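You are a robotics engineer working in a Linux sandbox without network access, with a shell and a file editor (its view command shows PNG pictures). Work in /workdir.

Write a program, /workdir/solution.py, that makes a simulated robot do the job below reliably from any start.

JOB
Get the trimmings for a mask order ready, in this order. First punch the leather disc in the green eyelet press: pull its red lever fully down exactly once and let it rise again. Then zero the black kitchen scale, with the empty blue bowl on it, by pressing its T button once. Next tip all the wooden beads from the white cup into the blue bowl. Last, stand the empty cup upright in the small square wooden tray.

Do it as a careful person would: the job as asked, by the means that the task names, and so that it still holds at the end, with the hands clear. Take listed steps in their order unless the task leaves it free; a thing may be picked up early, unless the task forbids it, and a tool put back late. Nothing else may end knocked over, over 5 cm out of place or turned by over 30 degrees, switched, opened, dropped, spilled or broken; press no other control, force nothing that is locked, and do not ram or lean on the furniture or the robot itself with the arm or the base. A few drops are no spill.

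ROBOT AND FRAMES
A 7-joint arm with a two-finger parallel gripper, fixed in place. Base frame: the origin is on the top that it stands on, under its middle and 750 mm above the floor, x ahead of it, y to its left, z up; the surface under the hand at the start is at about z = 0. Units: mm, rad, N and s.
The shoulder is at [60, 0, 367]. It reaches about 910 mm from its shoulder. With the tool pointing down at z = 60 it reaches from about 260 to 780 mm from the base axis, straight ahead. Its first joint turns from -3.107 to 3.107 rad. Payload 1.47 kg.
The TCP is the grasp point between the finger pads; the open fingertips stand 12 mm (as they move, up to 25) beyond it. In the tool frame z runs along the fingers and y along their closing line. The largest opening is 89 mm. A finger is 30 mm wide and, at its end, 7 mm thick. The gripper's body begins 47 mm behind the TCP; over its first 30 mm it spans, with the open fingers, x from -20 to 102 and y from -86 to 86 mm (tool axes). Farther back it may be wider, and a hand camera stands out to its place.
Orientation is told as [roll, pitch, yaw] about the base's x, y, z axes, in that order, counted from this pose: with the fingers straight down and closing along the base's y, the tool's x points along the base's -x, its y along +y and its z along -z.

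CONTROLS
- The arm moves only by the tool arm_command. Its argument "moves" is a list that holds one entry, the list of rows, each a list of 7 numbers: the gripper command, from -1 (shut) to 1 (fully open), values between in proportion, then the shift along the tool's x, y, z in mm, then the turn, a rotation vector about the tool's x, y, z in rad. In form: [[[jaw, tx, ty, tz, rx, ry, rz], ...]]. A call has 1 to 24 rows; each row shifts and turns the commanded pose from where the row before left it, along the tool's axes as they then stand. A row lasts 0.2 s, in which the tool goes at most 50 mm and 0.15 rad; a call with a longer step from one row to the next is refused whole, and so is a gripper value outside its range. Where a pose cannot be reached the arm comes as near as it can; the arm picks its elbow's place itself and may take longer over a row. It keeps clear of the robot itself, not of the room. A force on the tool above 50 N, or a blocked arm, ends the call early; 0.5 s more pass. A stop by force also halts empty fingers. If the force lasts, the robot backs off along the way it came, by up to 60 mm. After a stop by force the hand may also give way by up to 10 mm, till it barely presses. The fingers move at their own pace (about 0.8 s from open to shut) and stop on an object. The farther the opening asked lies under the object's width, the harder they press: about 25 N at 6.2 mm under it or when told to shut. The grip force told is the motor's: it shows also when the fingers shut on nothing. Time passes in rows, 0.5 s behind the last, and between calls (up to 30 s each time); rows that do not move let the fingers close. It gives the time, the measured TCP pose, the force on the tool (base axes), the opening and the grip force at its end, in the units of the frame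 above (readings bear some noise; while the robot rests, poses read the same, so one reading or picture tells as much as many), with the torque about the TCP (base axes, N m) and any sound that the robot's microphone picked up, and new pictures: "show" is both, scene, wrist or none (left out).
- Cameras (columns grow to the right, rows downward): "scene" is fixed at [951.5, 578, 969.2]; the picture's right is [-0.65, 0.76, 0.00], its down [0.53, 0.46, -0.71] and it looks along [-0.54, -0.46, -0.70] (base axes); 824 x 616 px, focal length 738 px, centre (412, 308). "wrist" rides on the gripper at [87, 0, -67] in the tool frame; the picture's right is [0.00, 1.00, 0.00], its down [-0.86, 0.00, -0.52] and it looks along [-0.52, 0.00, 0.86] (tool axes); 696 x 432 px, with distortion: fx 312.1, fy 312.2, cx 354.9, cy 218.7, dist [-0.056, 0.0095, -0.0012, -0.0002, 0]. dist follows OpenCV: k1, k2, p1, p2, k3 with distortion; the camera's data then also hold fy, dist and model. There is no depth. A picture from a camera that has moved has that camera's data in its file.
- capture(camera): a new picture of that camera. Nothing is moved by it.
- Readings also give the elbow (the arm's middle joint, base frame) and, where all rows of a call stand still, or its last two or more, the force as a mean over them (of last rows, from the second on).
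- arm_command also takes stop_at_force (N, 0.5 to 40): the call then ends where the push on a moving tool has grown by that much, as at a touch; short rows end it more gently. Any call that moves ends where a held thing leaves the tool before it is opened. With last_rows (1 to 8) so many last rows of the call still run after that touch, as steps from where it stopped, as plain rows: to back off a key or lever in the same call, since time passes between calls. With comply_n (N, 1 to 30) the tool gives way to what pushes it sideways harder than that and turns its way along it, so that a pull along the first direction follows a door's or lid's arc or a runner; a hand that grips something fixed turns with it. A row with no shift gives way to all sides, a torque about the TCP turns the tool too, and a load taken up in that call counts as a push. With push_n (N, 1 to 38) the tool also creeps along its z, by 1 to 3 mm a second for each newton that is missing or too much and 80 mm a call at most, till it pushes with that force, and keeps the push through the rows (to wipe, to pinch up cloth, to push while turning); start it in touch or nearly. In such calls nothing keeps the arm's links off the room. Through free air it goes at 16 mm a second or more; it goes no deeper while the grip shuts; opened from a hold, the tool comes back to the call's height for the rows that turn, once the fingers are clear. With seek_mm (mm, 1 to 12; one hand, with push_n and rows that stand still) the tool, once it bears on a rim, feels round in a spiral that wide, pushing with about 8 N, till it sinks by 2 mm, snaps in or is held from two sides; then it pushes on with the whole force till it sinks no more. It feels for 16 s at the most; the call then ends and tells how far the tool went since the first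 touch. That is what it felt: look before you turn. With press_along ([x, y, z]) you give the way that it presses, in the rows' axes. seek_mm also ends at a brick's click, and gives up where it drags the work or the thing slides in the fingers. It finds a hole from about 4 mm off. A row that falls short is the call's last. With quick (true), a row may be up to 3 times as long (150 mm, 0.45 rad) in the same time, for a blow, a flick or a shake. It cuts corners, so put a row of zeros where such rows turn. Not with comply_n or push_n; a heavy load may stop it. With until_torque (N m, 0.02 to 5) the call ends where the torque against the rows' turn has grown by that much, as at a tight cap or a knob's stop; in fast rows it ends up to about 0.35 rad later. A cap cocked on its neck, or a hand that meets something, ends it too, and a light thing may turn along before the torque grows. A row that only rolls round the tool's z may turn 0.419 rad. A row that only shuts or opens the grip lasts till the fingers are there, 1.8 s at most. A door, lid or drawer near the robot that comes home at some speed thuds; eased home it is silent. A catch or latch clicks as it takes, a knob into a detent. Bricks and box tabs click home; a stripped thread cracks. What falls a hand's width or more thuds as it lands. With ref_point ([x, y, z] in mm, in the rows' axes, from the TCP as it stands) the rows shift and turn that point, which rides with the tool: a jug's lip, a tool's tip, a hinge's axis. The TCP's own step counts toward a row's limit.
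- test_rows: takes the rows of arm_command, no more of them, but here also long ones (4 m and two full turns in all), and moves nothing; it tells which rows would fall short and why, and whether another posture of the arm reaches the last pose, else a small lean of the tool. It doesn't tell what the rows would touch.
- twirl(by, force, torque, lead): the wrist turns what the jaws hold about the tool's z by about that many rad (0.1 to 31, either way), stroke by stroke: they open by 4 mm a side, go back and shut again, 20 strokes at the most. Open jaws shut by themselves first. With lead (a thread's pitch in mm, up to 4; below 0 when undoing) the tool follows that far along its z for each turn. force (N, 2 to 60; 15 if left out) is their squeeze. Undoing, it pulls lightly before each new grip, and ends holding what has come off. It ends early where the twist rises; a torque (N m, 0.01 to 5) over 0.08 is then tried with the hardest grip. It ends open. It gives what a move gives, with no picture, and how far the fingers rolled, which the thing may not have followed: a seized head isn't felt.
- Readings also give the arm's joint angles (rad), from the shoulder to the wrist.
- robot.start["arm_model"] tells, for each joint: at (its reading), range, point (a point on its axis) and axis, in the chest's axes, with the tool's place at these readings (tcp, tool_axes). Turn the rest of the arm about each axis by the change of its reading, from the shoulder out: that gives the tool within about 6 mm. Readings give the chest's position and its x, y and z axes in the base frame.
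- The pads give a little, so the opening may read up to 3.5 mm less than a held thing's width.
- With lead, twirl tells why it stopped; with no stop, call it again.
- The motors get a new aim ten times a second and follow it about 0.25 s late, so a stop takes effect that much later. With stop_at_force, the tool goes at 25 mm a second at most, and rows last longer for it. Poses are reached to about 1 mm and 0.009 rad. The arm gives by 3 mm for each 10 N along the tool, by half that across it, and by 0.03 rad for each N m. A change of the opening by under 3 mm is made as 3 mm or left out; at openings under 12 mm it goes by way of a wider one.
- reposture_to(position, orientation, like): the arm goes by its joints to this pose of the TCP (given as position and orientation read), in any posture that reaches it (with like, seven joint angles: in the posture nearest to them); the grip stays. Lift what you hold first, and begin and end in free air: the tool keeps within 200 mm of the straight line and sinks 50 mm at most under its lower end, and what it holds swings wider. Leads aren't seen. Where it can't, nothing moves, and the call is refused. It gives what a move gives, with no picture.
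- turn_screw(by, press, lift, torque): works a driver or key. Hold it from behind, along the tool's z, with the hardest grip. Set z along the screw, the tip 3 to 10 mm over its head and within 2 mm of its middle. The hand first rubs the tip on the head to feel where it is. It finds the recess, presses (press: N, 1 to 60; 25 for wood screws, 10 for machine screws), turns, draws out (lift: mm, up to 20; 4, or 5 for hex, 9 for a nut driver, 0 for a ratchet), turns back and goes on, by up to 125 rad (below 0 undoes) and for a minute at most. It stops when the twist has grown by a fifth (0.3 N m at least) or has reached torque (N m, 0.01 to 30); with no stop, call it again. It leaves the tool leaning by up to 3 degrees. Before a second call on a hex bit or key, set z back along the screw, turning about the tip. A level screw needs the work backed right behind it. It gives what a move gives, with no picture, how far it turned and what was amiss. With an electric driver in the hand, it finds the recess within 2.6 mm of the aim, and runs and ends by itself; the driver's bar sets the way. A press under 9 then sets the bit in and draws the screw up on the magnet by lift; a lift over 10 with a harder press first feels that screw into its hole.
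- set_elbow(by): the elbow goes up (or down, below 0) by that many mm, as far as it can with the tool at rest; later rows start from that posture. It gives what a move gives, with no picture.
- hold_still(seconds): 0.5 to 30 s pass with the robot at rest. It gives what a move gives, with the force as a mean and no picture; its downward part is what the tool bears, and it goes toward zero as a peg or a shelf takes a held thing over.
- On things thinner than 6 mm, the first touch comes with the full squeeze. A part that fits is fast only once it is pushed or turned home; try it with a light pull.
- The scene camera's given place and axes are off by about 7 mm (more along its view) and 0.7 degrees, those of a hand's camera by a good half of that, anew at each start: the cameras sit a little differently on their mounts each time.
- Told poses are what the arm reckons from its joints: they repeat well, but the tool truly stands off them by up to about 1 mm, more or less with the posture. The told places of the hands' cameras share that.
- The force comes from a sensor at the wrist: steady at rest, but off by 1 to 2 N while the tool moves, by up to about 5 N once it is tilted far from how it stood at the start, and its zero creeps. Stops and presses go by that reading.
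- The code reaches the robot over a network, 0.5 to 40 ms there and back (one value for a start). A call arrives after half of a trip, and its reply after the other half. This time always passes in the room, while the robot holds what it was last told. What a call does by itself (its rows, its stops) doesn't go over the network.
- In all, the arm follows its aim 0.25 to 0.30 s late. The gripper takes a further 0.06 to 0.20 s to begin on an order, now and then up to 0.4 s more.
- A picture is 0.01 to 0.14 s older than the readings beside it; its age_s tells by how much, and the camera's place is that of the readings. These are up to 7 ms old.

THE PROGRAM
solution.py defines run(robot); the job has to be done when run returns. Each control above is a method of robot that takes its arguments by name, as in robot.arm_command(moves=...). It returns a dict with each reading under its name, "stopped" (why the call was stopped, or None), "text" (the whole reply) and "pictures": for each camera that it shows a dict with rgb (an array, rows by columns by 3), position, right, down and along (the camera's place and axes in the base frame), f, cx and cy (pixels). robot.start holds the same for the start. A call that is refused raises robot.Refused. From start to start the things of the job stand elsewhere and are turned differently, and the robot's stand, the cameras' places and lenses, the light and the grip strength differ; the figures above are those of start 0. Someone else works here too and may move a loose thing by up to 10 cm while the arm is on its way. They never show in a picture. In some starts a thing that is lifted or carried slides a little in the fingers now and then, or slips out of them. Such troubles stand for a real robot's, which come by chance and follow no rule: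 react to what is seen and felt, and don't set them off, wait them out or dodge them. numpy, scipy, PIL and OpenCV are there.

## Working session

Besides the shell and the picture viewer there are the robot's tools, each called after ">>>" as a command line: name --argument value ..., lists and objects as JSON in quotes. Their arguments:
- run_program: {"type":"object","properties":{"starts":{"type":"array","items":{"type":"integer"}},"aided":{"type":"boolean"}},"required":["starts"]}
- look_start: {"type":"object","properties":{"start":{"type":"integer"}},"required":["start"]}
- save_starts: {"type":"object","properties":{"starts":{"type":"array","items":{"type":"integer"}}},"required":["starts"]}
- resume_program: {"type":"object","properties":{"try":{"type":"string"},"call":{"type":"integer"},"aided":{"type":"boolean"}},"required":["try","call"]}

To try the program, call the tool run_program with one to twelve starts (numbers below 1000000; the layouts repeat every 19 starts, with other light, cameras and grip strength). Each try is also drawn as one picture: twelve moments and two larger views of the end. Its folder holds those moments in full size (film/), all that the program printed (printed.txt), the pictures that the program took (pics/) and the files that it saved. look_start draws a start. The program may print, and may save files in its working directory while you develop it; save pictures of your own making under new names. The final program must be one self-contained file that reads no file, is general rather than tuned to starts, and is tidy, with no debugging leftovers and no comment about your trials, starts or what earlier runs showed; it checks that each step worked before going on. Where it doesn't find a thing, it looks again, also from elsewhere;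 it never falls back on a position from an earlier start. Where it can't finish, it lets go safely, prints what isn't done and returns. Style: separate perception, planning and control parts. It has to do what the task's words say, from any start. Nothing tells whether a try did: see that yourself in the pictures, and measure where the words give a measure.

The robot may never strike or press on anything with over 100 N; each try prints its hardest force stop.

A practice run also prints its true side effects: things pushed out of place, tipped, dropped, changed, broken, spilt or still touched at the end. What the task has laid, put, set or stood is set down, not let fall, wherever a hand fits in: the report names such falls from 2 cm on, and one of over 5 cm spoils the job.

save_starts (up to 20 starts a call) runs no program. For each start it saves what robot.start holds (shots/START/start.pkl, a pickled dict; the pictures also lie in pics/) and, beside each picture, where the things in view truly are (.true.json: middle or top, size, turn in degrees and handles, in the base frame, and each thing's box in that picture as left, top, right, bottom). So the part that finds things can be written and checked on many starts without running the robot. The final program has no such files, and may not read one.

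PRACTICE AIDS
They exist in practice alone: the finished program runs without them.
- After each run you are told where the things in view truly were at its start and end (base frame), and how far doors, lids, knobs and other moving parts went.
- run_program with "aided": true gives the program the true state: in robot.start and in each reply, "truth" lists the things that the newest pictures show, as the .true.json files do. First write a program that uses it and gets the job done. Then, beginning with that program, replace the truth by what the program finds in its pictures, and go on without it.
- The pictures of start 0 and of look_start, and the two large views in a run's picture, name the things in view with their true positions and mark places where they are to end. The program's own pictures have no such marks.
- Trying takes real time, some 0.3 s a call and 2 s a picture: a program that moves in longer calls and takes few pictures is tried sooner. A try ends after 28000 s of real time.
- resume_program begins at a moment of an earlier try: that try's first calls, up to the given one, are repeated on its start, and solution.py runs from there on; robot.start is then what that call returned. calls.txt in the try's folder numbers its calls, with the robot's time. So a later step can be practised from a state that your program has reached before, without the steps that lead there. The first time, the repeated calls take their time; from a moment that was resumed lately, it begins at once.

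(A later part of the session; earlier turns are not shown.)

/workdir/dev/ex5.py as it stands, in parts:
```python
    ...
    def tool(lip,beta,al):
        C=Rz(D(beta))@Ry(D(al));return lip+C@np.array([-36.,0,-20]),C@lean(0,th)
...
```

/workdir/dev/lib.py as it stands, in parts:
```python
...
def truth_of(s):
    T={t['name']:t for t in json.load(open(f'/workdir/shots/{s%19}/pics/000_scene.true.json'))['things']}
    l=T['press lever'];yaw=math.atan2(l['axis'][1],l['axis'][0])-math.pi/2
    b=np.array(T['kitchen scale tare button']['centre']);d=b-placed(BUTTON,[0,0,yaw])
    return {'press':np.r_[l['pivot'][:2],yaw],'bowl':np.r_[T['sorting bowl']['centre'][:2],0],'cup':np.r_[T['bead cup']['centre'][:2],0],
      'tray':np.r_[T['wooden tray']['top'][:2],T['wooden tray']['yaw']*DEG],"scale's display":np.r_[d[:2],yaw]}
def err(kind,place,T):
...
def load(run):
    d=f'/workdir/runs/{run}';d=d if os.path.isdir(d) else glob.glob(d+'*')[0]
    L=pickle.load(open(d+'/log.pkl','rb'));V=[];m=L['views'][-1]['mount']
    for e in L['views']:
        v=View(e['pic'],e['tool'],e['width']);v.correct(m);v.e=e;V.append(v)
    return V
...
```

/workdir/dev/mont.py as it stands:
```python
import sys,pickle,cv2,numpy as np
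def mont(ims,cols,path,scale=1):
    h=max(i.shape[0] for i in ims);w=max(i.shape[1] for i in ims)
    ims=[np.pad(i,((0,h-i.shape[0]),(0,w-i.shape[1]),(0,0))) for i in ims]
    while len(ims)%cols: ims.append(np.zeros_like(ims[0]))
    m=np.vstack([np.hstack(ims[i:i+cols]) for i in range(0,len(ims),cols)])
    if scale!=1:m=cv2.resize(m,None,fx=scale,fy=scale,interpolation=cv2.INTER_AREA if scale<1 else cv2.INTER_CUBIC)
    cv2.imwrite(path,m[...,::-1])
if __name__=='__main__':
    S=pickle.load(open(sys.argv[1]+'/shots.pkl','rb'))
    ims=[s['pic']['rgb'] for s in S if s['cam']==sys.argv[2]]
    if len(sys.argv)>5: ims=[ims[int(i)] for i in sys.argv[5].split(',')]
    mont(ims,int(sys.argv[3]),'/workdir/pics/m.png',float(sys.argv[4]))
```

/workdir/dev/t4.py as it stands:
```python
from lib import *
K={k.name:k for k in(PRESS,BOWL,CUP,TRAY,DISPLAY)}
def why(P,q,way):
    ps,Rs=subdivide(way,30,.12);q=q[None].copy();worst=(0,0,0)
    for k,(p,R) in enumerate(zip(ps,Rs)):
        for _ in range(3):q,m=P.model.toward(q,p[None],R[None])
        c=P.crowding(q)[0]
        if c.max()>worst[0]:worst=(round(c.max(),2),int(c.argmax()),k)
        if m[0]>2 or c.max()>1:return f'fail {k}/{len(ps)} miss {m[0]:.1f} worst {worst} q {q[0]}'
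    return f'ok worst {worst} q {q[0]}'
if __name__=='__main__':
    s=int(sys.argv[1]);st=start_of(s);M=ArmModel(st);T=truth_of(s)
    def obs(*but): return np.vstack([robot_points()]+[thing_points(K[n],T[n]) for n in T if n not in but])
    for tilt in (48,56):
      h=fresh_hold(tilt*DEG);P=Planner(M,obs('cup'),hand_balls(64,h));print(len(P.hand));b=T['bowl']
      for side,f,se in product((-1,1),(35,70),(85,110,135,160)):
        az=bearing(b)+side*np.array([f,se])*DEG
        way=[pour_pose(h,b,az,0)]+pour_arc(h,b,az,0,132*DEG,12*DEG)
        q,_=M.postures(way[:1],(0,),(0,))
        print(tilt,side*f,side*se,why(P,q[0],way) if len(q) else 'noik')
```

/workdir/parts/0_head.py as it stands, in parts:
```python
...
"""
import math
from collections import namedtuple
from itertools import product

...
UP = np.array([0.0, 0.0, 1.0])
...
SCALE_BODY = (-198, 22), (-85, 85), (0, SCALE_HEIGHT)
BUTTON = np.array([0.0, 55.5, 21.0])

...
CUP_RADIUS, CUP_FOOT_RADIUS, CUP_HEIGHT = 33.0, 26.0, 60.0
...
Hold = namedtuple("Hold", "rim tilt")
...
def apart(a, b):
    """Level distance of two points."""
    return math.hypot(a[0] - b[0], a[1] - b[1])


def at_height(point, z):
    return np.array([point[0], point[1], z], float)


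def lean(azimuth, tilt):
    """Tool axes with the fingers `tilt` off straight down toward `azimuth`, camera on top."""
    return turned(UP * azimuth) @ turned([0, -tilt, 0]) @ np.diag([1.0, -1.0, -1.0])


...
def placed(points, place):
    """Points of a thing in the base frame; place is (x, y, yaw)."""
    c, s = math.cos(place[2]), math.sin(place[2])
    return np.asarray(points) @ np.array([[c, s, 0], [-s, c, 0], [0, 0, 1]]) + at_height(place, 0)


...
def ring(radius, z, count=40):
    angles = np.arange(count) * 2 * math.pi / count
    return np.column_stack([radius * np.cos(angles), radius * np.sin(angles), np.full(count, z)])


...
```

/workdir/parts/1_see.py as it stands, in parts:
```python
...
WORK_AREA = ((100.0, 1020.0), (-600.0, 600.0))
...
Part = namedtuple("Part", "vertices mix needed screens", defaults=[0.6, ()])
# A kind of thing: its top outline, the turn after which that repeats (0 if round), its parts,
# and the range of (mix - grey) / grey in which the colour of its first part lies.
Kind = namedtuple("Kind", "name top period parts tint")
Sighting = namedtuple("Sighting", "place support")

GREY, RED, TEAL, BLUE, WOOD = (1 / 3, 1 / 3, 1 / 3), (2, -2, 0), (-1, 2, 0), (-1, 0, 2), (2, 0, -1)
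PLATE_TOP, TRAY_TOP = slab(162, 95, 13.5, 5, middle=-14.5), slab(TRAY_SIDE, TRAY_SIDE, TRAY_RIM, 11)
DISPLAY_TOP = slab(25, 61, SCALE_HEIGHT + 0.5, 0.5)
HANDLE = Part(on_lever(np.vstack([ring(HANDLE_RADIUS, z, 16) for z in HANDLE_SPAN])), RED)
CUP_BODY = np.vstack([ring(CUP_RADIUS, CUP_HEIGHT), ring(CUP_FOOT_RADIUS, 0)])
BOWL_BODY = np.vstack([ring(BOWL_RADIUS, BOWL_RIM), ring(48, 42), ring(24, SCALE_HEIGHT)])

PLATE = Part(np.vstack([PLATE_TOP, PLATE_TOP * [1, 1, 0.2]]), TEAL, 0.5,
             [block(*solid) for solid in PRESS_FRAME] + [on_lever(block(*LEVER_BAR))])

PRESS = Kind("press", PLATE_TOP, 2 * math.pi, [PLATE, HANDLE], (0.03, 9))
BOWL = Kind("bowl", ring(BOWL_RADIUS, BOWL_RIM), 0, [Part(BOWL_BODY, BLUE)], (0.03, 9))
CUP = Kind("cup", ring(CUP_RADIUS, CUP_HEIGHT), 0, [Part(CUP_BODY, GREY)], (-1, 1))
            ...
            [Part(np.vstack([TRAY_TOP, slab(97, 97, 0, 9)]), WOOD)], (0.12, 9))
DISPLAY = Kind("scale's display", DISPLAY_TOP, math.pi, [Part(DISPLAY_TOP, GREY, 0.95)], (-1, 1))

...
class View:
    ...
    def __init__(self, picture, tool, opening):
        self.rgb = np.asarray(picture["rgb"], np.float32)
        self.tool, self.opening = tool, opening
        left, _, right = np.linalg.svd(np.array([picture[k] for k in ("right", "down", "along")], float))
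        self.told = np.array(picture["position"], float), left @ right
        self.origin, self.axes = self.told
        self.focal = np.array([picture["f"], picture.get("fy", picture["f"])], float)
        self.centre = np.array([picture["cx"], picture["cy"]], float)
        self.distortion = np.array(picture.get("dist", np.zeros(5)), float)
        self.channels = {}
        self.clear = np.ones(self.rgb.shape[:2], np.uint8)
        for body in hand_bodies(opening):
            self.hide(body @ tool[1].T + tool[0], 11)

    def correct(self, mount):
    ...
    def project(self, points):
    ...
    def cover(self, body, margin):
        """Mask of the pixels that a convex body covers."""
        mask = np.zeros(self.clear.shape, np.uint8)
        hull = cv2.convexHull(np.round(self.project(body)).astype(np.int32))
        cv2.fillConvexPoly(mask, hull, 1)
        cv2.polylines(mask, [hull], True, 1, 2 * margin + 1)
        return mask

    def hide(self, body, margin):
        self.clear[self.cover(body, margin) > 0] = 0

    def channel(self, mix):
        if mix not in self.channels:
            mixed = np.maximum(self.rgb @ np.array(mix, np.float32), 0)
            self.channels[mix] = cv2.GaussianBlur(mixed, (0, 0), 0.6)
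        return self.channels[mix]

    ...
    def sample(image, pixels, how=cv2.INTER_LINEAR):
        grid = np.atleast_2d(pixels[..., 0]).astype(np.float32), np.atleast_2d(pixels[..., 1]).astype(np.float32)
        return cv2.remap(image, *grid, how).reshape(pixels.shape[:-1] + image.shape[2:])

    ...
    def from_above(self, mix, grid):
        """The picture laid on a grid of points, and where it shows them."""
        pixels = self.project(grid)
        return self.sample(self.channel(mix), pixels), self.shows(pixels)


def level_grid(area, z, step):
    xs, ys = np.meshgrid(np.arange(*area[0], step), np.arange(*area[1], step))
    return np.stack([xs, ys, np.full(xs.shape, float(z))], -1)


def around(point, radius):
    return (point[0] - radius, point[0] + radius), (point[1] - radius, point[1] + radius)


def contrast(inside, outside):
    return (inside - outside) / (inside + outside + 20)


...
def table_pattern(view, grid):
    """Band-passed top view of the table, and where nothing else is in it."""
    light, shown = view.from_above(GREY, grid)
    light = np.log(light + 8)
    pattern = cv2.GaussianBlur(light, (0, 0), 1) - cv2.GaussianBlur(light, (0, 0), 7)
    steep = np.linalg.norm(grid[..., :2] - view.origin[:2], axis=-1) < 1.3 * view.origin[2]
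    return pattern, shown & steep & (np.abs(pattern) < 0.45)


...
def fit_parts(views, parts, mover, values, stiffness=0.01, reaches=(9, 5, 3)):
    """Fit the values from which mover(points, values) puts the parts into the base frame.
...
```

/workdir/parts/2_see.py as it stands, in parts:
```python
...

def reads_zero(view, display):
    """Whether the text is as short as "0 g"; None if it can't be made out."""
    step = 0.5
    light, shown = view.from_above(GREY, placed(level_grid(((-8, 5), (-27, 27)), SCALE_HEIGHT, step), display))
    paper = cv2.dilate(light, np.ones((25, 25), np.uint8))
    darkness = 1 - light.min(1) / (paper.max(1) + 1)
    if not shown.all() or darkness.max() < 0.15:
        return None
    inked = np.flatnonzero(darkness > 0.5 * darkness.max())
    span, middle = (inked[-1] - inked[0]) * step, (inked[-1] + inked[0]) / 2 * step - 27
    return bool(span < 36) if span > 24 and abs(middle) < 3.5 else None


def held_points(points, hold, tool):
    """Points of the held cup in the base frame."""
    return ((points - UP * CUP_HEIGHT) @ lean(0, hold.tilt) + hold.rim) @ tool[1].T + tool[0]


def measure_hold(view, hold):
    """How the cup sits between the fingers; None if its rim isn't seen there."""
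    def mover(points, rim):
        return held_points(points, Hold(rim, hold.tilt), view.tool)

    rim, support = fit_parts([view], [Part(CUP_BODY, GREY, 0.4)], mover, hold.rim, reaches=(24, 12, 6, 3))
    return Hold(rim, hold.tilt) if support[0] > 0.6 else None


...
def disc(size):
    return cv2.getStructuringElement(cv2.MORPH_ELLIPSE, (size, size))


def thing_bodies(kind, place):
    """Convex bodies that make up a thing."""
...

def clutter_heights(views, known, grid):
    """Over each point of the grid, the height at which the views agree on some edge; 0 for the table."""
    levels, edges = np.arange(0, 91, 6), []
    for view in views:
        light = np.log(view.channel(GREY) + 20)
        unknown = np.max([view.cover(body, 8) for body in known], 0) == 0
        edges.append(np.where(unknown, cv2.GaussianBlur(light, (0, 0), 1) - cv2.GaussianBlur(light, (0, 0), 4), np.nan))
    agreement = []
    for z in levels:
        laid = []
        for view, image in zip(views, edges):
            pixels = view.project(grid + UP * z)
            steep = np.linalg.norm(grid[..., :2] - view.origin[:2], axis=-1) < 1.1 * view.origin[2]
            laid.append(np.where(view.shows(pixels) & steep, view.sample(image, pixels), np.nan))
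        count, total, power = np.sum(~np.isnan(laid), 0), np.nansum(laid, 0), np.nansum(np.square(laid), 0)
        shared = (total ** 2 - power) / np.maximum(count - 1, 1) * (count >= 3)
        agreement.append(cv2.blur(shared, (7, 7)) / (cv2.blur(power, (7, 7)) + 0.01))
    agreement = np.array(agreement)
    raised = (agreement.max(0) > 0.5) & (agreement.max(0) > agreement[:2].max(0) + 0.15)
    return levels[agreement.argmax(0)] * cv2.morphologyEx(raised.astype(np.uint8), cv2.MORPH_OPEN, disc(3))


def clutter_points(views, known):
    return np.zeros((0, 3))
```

View /workdir/pics/m.png

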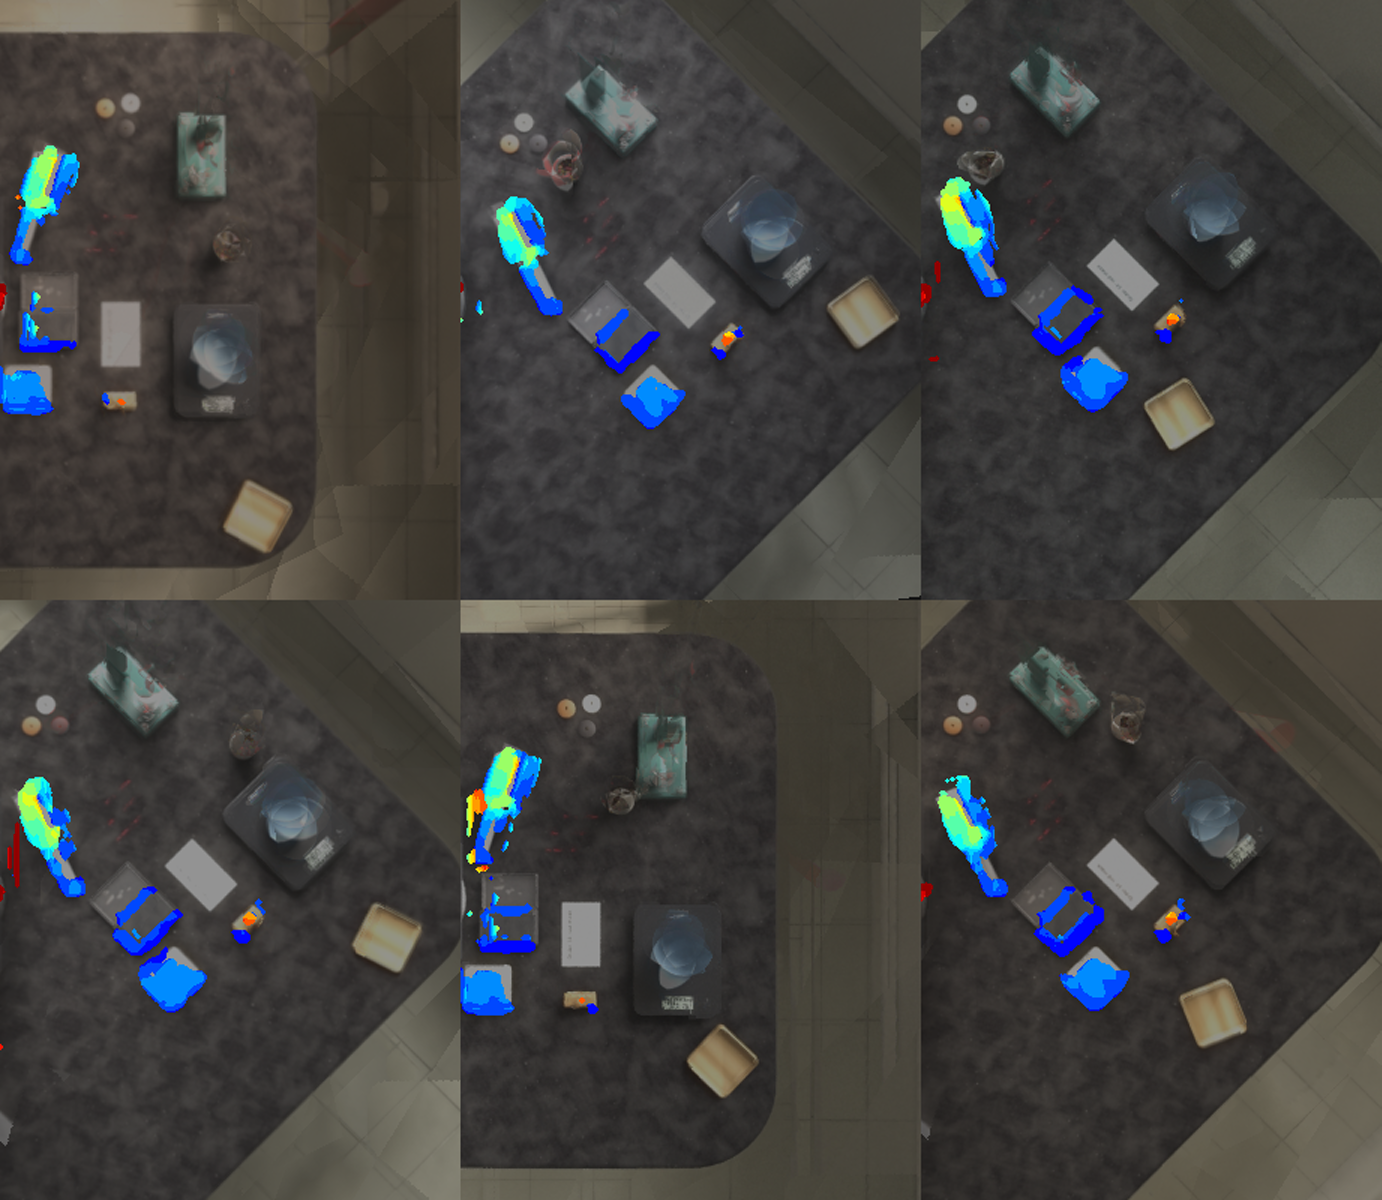

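```bash
cd /workdir/dev && cat > t15.py <<'E'
from t4 import *
import lib,inspect
src=open('/workdir/parts/2_see.py').read()
a=src.index('def clutter_heights');b=src.index('    raised = ')
exec(src[a:b].replace('def clutter_heights(views, known, grid)','def agr(views, known, grid,mc)').replace('count >= 3','count >= mc')+'    return agreement,levels\n')
ims=[]
for s in (3,6,7,11,13,15):
    V=load(f'010_start{s}');S=V[:7];pl=V[7].e['places']
    known=[b for n in pl for b in thing_bodies(K[n],pl[n])]
    grid=level_grid(WORK_AREA,0,3.0);o=[]
    for mc in (3,2):
      A,L=agr(S,known,grid,mc)
      for th,mg in ((.5,.15),(.4,.15),(.35,.1)):
        raised=(A.max(0)>th)&(A.max(0)>A[:2].max(0)+mg)
        H=L[A.argmax(0)]*cv2.morphologyEx(raised.astype(np.uint8),cv2.MORPH_OPEN,disc(3))
        n,lab,st,ce=cv2.connectedComponentsWithStats(((H>=54)&(grid[...,0]>260)).astype(np.uint8))
        o.append(sorted([int(x) for x in st[1:,4]])[::-1][:4])
    print(s,o)
    for i in (9,10):
        v=V[i];g=placed(level_grid(((-14,14),(41.5,69.5)),21,.25),V[11].e['places']["scale's display"]);ims.append(v.sample(v.rgb,v.project(g)).astype(np.uint8))
mont(ims,6,'/workdir/pics/m.png',1.6)
E
python3 -W ignore t15.py
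```

```text
3 [[16], [18], [21, 8], [16], [18], [21, 8, 4]]
6 [[56], [62], [69], [56], [62], [69, 1]]
7 [[48], [57], [62, 5, 3], [48, 42], [57, 57], [82, 62, 6, 5]]
11 [[57], [64], [67, 28, 14, 5], [57], [64], [67, 28, 26, 14]]
13 [[12], [12, 9], [18, 15], [12], [12, 9], [18, 15]]
15 [[50], [54], [60], [50, 5], [54, 53], [68, 60]]
```

View /workdir/pics/m.png

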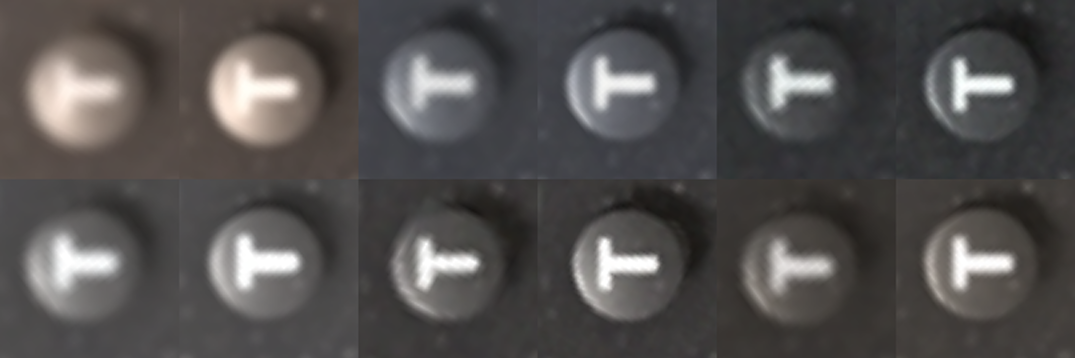

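```bash
cd /workdir && cp -r parts parts_v1 && python3 - <<'E'
def edit(p,pairs):
    s=open(p).read()
    for a,b in pairs:
        assert a in s,(p,a)
        s=s.replace(a,b)
    open(p,'w').write(s)
edit('parts/0_head.py',[('import math\nfrom collections import namedtuple\n','import copy\nimport math\nfrom collections import namedtuple\nfrom dataclasses import dataclass\n'),
('''BUTTON = np.array''','''SCALE_PAN = (-190, -20), (-75, 75)
BUTTON = np.array''')])
edit('parts/1_see.py',[('''# A kind of thing: its top outline, the turn after which that repeats (0 if round), its parts,
# and the range of (mix - grey) / grey in which the colour of its first part lies.
Kind = namedtuple("Kind", "name top period parts tint")
Sighting = namedtuple("Sighting", "place support")

''','''Sighting = namedtuple("Sighting", "place support")


@dataclass(eq=False)
class Kind:
    """What a thing looks like."""
    name: str
    top: np.ndarray     # its top outline
    period: float       # the turn after which that repeats; 0 if it is round
    parts: list
    tint: tuple         # the range of (mix - grey) / grey for the colour of its first part


'''),
('GREY, 0.95)]','GREY, 0.55)]'),
('''            self.hide(body @ tool[1].T + tool[0], 11)
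''','''            self.clear &= 1 - self.cover(body @ tool[1].T + tool[0], 11)
'''),
('''    def hide(self, body, margin):
        self.clear[self.cover(body, margin) > 0] = 0
''','''    def without(self, body, margin):
        """This view with what a body covers left out."""
        view = copy.copy(self)
        view.clear = self.clear & (1 - self.cover(body, margin))
        return view

    def whole(self):
        """This view with nothing left out, for what lies before the fingers."""
        view = copy.copy(self)
        view.clear = np.ones_like(self.clear)
        return view
''')])
edit('parts/2_see.py',[('''def reads_zero(''','''def on_pan(bowl, display):
    local = placed(at_height(bowl - display, 0), [0, 0, -display[2]])
    return all(low < value < high for value, (low, high) in zip(local, SCALE_PAN))


def find_button(view, display):
    """The middle of the letter T, if it shows about where the display's place puts it."""
    def fine(image):
        return cv2.GaussianBlur(image, (0, 0), 1) - cv2.GaussianBlur(image, (0, 0), 4)

    grid = placed(level_grid(around(BUTTON, 26), BUTTON[2], 0.5), display)
    light, shown = view.from_above(GREY, grid)
    letter = np.zeros((27, 27), np.float32)
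    letter[5:22, 4:8] = letter[11:16, 4:23] = 1
    match = cv2.matchTemplate(fine(light), fine(letter), cv2.TM_CCOEFF_NORMED)
    _, peak, _, (col, row) = cv2.minMaxLoc(match)
    return grid[row + 13, col + 13] if peak > 0.62 and shown[row + 13, col + 13] else None


def reads_zero('''),
('''    rim, support = fit_parts([view], [Part(CUP_BODY, GREY, 0.4)], mover, hold.rim, reaches=(24, 12, 6, 3))
    return Hold(rim, hold.tilt) if support[0] > 0.6 else None''','''    rim, support = fit_parts([view.whole()], CUP.parts, mover, hold.rim, reaches=(24, 12, 6, 3))
    return Hold(rim, hold.tilt) if support[0] > 0.5 else None'''),
('''        edges.append(np.where(unknown, cv2.GaussianBlur(light, (0, 0), 1) - cv2.GaussianBlur(light, (0, 0), 4), np.nan))''','''        edges.append(np.where(unknown, band_pass(light, 4), np.nan))'''),
('''    def fine(image):
        return cv2.GaussianBlur(image, (0, 0), 1) - cv2.GaussianBlur(image, (0, 0), 4)

''',''),('fine(light), fine(letter)','band_pass(light, 4), band_pass(letter, 4)'),
('agreement.max(0) > 0.5)','agreement.max(0) > 0.4)'),
('''def clutter_points(views, known):
    return np.zeros((0, 3))''','''def clutter_points(views, known):
    """Points that fill, with a margin, what stands on the table besides the known bodies."""
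    grid = level_grid(WORK_AREA, 0, 3)
    heights = cv2.dilate(clutter_heights(views, known, grid).astype(np.uint8), disc(5))[::2, ::2]
    return np.vstack([grid[::2, ::2][heights >= z] + UP * (z + 6) for z in range(12, 91, 6)])
''')])
edit('parts/1_see.py',[('''def contrast(''','''def band_pass(image, coarse):
    return cv2.GaussianBlur(image, (0, 0), 1) - cv2.GaussianBlur(image, (0, 0), coarse)


def contrast('''),('''    light = np.log(light + 8)
    pattern = cv2.GaussianBlur(light, (0, 0), 1) - cv2.GaussianBlur(light, (0, 0), 7)
''','''    pattern = band_pass(np.log(light + 8), 7)
''')])
E
cd dev && cat > t16.py <<'E'
from t4 import *
runs=sorted(os.path.basename(d) for d in glob.glob('/workdir/runs/0[01][078]_start*') if os.path.exists(d+'/log.pkl'))
_ml=cv2.minMaxLoc;pk=[]
def ml(m):
    r=_ml(m);m2=m.copy();cv2.circle(m2,r[3],10,-1,-1);pk.append((round(r[1],2),round(float(m2.max()),2)));return r
cv2.minMaxLoc=ml
for r in runs:
    try:V=load(r)
    except Exception as e:continue
    s=int(r.split('start')[1]);T=truth_of(s);o=[];hs=[]
    for v in V:
        if 'zero_scale' in v.e['who']:
            b=find_button(v,T[DISPLAY.name]+[4,-5,.03]);o.append((pk[-1],None if b is None else round(apart(b,placed(BUTTON,T[DISPLAY.name])),1)))
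        if v.e.get('hold'):
            h=Hold(*v.e['hold'])
            rim,sup=fit_parts([v.whole()],CUP.parts,lambda p,x:held_points(p,Hold(x,h.tilt),v.tool),h.rim,reaches=(24,12,6,3))
            hs.append([*(lean(0,h.tilt)@rim),sup[0]])
    print(r,o)
    if hs:hs=np.array(hs);print('    x',hs[:,0].round(0),'z',hs[:,2].round(0),'s',hs[:,3].round(1))
E
python3 t16.py
```

```text
007_start0 [((0.88, 0.47), 0.2), ((0.89, 0.47), 1.2), ((0.93, 0.5), 0.7)]
    x [3. 3. 4. 5. 5. 3. 3. 2. 3. 4.] z [20. 20. 20. 20. 20. 20. 20. 20. 19. 18.] s [1.  1.  0.9 0.8 0.9 1.  1.  0.9 1.  1. ]
008_start1 [((0.84, 0.5), 1.2), ((0.9, 0.4), 1.5), ((0.9, 0.47), 1.3)]
    x [4. 3. 4. 4. 3. 4. 4. 3. 5. 5.] z [19. 19. 19. 20. 21. 20. 19. 19. 22. 22.] s [1.  1.  0.8 0.8 0.9 0.9 1.  0.8 1.  0.9]
008_start11 []
008_start13 [((0.91, 0.41), 0.8), ((0.63, 0.41), 1.6), ((0.7, 0.44), 2.1), ((0.77, 0.42), 2.1), ((0.7, 0.32), 0.8), ((0.71, 0.41), 1.1), ((0.89, 0.4), 1.2), ((0.65, 0.36), 1.5), ((0.71, 0.39), 2.1), ((0.79, 0.46), 1.6), ((0.71, 0.42), 1.1), ((0.7, 0.35), 1.1), ((0.91, 0.5), 0.8), ((0.65, 0.42), 1.5), ((0.71, 0.37), 1.8), ((0.75, 0.35), 1.5), ((0.7, 0.37), 1.0), ((0.71, 0.44), 1.1), ((0.89, 0.38), 1.1), ((0.65, 0.34), 1.6), ((0.69, 0.46), 1.6), ((0.73, 0.36), 1.5), ((0.72, 0.46), 1.1), ((0.69, 0.41), 1.1), ((0.9, 0.44), 0.8), ((0.63, 0.33), 2.1), ((0.72, 0.43), 1.6), ((0.7, 0.42), 1.1), ((0.72, 0.43), 0.8), ((0.68, 0.44), 1.1)]
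008_start17 [((0.89, 0.43), 0.8), ((0.92, 0.41), 1.7), ((0.91, 0.43), 1.5)]
    x [3. 3. 4. 3. 3. 4. 3. 3. 4. 4.] z [19. 19. 19. 21. 22. 19. 19. 19. 17. 18.] s [1.  1.  0.8 0.7 0.8 0.8 0.9 0.8 1.  0.9]
008_start2 [((0.89, 0.43), 0.8), ((0.92, 0.48), 1.5), ((0.94, 0.4), 1.1)]
    x [4. 4. 5. 5. 5. 5. 4. 4. 4. 4.] z [20. 20. 21. 22. 20. 21. 20. 19. 20. 19.] s [1.  1.  0.9 0.7 0.9 0.9 0.9 1.  1.  1. ]
008_start3 []
008_start4 [((0.92, 0.33), 0.9), ((0.94, 0.39), 0.9), ((0.93, 0.33), 0.9)]
    x [3. 3. 5. 5. 4. 5. 4. 7. 7. 7.] z [19. 19. 21. 21. 21. 21. 20. 23. 22. 22.] s [1.  1.  0.9 0.7 0.8 0.9 1.  1.  0.9 0.8]
008_start6 [((0.82, 0.47), 2.0), ((0.89, 0.42), 2.5), ((0.87, 0.45), 2.5)]
008_start7 [((0.89, 0.51), 1.1), ((0.93, 0.48), 1.1), ((0.92, 0.36), 0.9)]
010_start11 [((0.8, 0.4), 1.4), ((0.88, 0.44), 1.4), ((0.83, 0.37), 1.4)]
    x [3. 3. 3. 2. 3. 5. 4. 3. 3. 3. 3. 3.] z [19. 19. 20. 19. 20. 19. 17. 19. 19. 18. 18. 18.] s [0.9 0.8 0.9 0.8 0.6 0.9 0.8 0.6 0.8 1.  1.  0.9]
010_start13 [((0.88, 0.42), 1.5), ((0.88, 0.44), 1.5), ((0.89, 0.43), 1.8)]
    x [5. 5. 6. 7. 8. 7. 5. 6. 6. 5.] z [19. 20. 18. 22. 22. 20. 20. 21. 20. 20.] s [0.9 0.8 0.9 0.8 0.4 0.9 0.9 0.9 0.9 0.9]
010_start15 [((0.86, 0.45), 0.4), ((0.91, 0.47), 1.1), ((0.92, 0.45), 0.8)]
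    x [4. 4. 4. 6. 5. 4. 4. 4. 5. 5.] z [21. 20. 21. 20. 19. 20. 20. 20. 19. 19.] s [1.  0.9 0.9 0.8 0.9 0.9 1.  0.9 0.9 1. ]
010_start3 [((0.6, 0.41), None), ((0.62, 0.44), 1.5), ((0.62, 0.46), None)]
    x [ 2.  2.  4.  5.  5.  7.  6. 10. 10. 10.] z [20. 20. 20. 21. 20. 24. 24. 28. 28. 27.] s [1.  1.  0.8 0.8 0.9 0.9 0.9 0.9 0.9 0.9]
010_start6 [((0.81, 0.44), 1.9), ((0.9, 0.45), 2.0), ((0.9, 0.44), 2.4)]
    x [2. 2. 3. 3. 2. 3. 2. 2. 3. 3.] z [19. 19. 19. 20. 20. 19. 19. 19. 19. 19.] s [1.  0.9 0.8 0.9 0.9 0.8 1.  0.9 1.  0.8]
010_start7 [((0.89, 0.33), 1.1), ((0.93, 0.45), 1.5), ((0.93, 0.43), 1.1)]
    x [3. 3. 3. 4. 4. 4. 3. 4. 3. 4.] z [20. 20. 20. 21. 20. 20. 20. 18. 20. 18.] s [1.  0.9 0.9 0.8 0.8 0.9 0.9 0.7 0.8 0.8]
```

```bash
cd /workdir/dev && cat > t17.py <<'E'
from t4 import *
runs=sorted(os.path.basename(d) for d in glob.glob('/workdir/runs/0*_start*') if os.path.exists(d+'/log.pkl'))
for r in runs:
    try:V=load(r)
    except Exception as e:continue
    o=[]
    for view in V:
        if view.e.get('hold'):
            hold=Hold(*view.e['hold']);hold=measure_hold(view,hold) or hold
            inside = view.cover(held_points(ring(CUP_RADIUS - 7, CUP_HEIGHT), hold, view.tool), 0)*view.clear
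            rgb, grey = cv2.GaussianBlur(view.rgb, (0, 0), 1.5), cv2.GaussianBlur(view.channel(GREY), (0, 0), 1.5)
            warmth = (rgb[..., 0] - rgb[..., 2]) / (rgb[..., 0] + 25)
            dark = 1-(grey + 8)/(cv2.morphologyEx(grey, cv2.MORPH_CLOSE, disc(35)) + 8)
            o.append('%d/%d'%tuple(100*cv2.erode(x*inside,disc(9)).max() for x in (warmth,dark)))
    if o:print(r,*o)
E
python3 t17.py
```

```text
007_start0 54/69 53/62 55/60 55/62 28/34 18/23 18/23 18/21 18/22 18/21
008_start1 55/70 54/67 57/60 60/60 21/33 18/17 18/20 19/24 19/20 19/20
008_start17 52/72 50/68 46/60 52/64 17/38 19/24 15/28 18/29 17/30 17/32
008_start2 49/68 49/65 50/71 55/57 10/32 10/29 9/31 10/30 10/27 11/30
008_start4 52/66 52/65 54/75 56/66 19/33 17/24 17/23 17/30 18/26 19/27
010_start11 51/57 50/56 56/56 50/56 56/54 57/53 19/37 14/20 17/28 18/25 18/23 19/24
010_start13 54/76 52/65 52/73 60/67 24/31 21/30 17/39 18/36 18/36 18/41
010_start15 54/63 53/62 58/59 59/57 24/39 22/22 22/22 22/25 22/24 23/25
010_start3 58/61 58/61 59/66 63/73 29/35 28/28 27/23 27/24 28/23 29/23
010_start6 48/60 48/57 51/70 58/60 19/43 10/30 10/24 11/24 11/23 12/23
010_start7 49/66 49/63 52/64 56/68 15/35 12/29 11/25 11/29 12/26 13/27
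```

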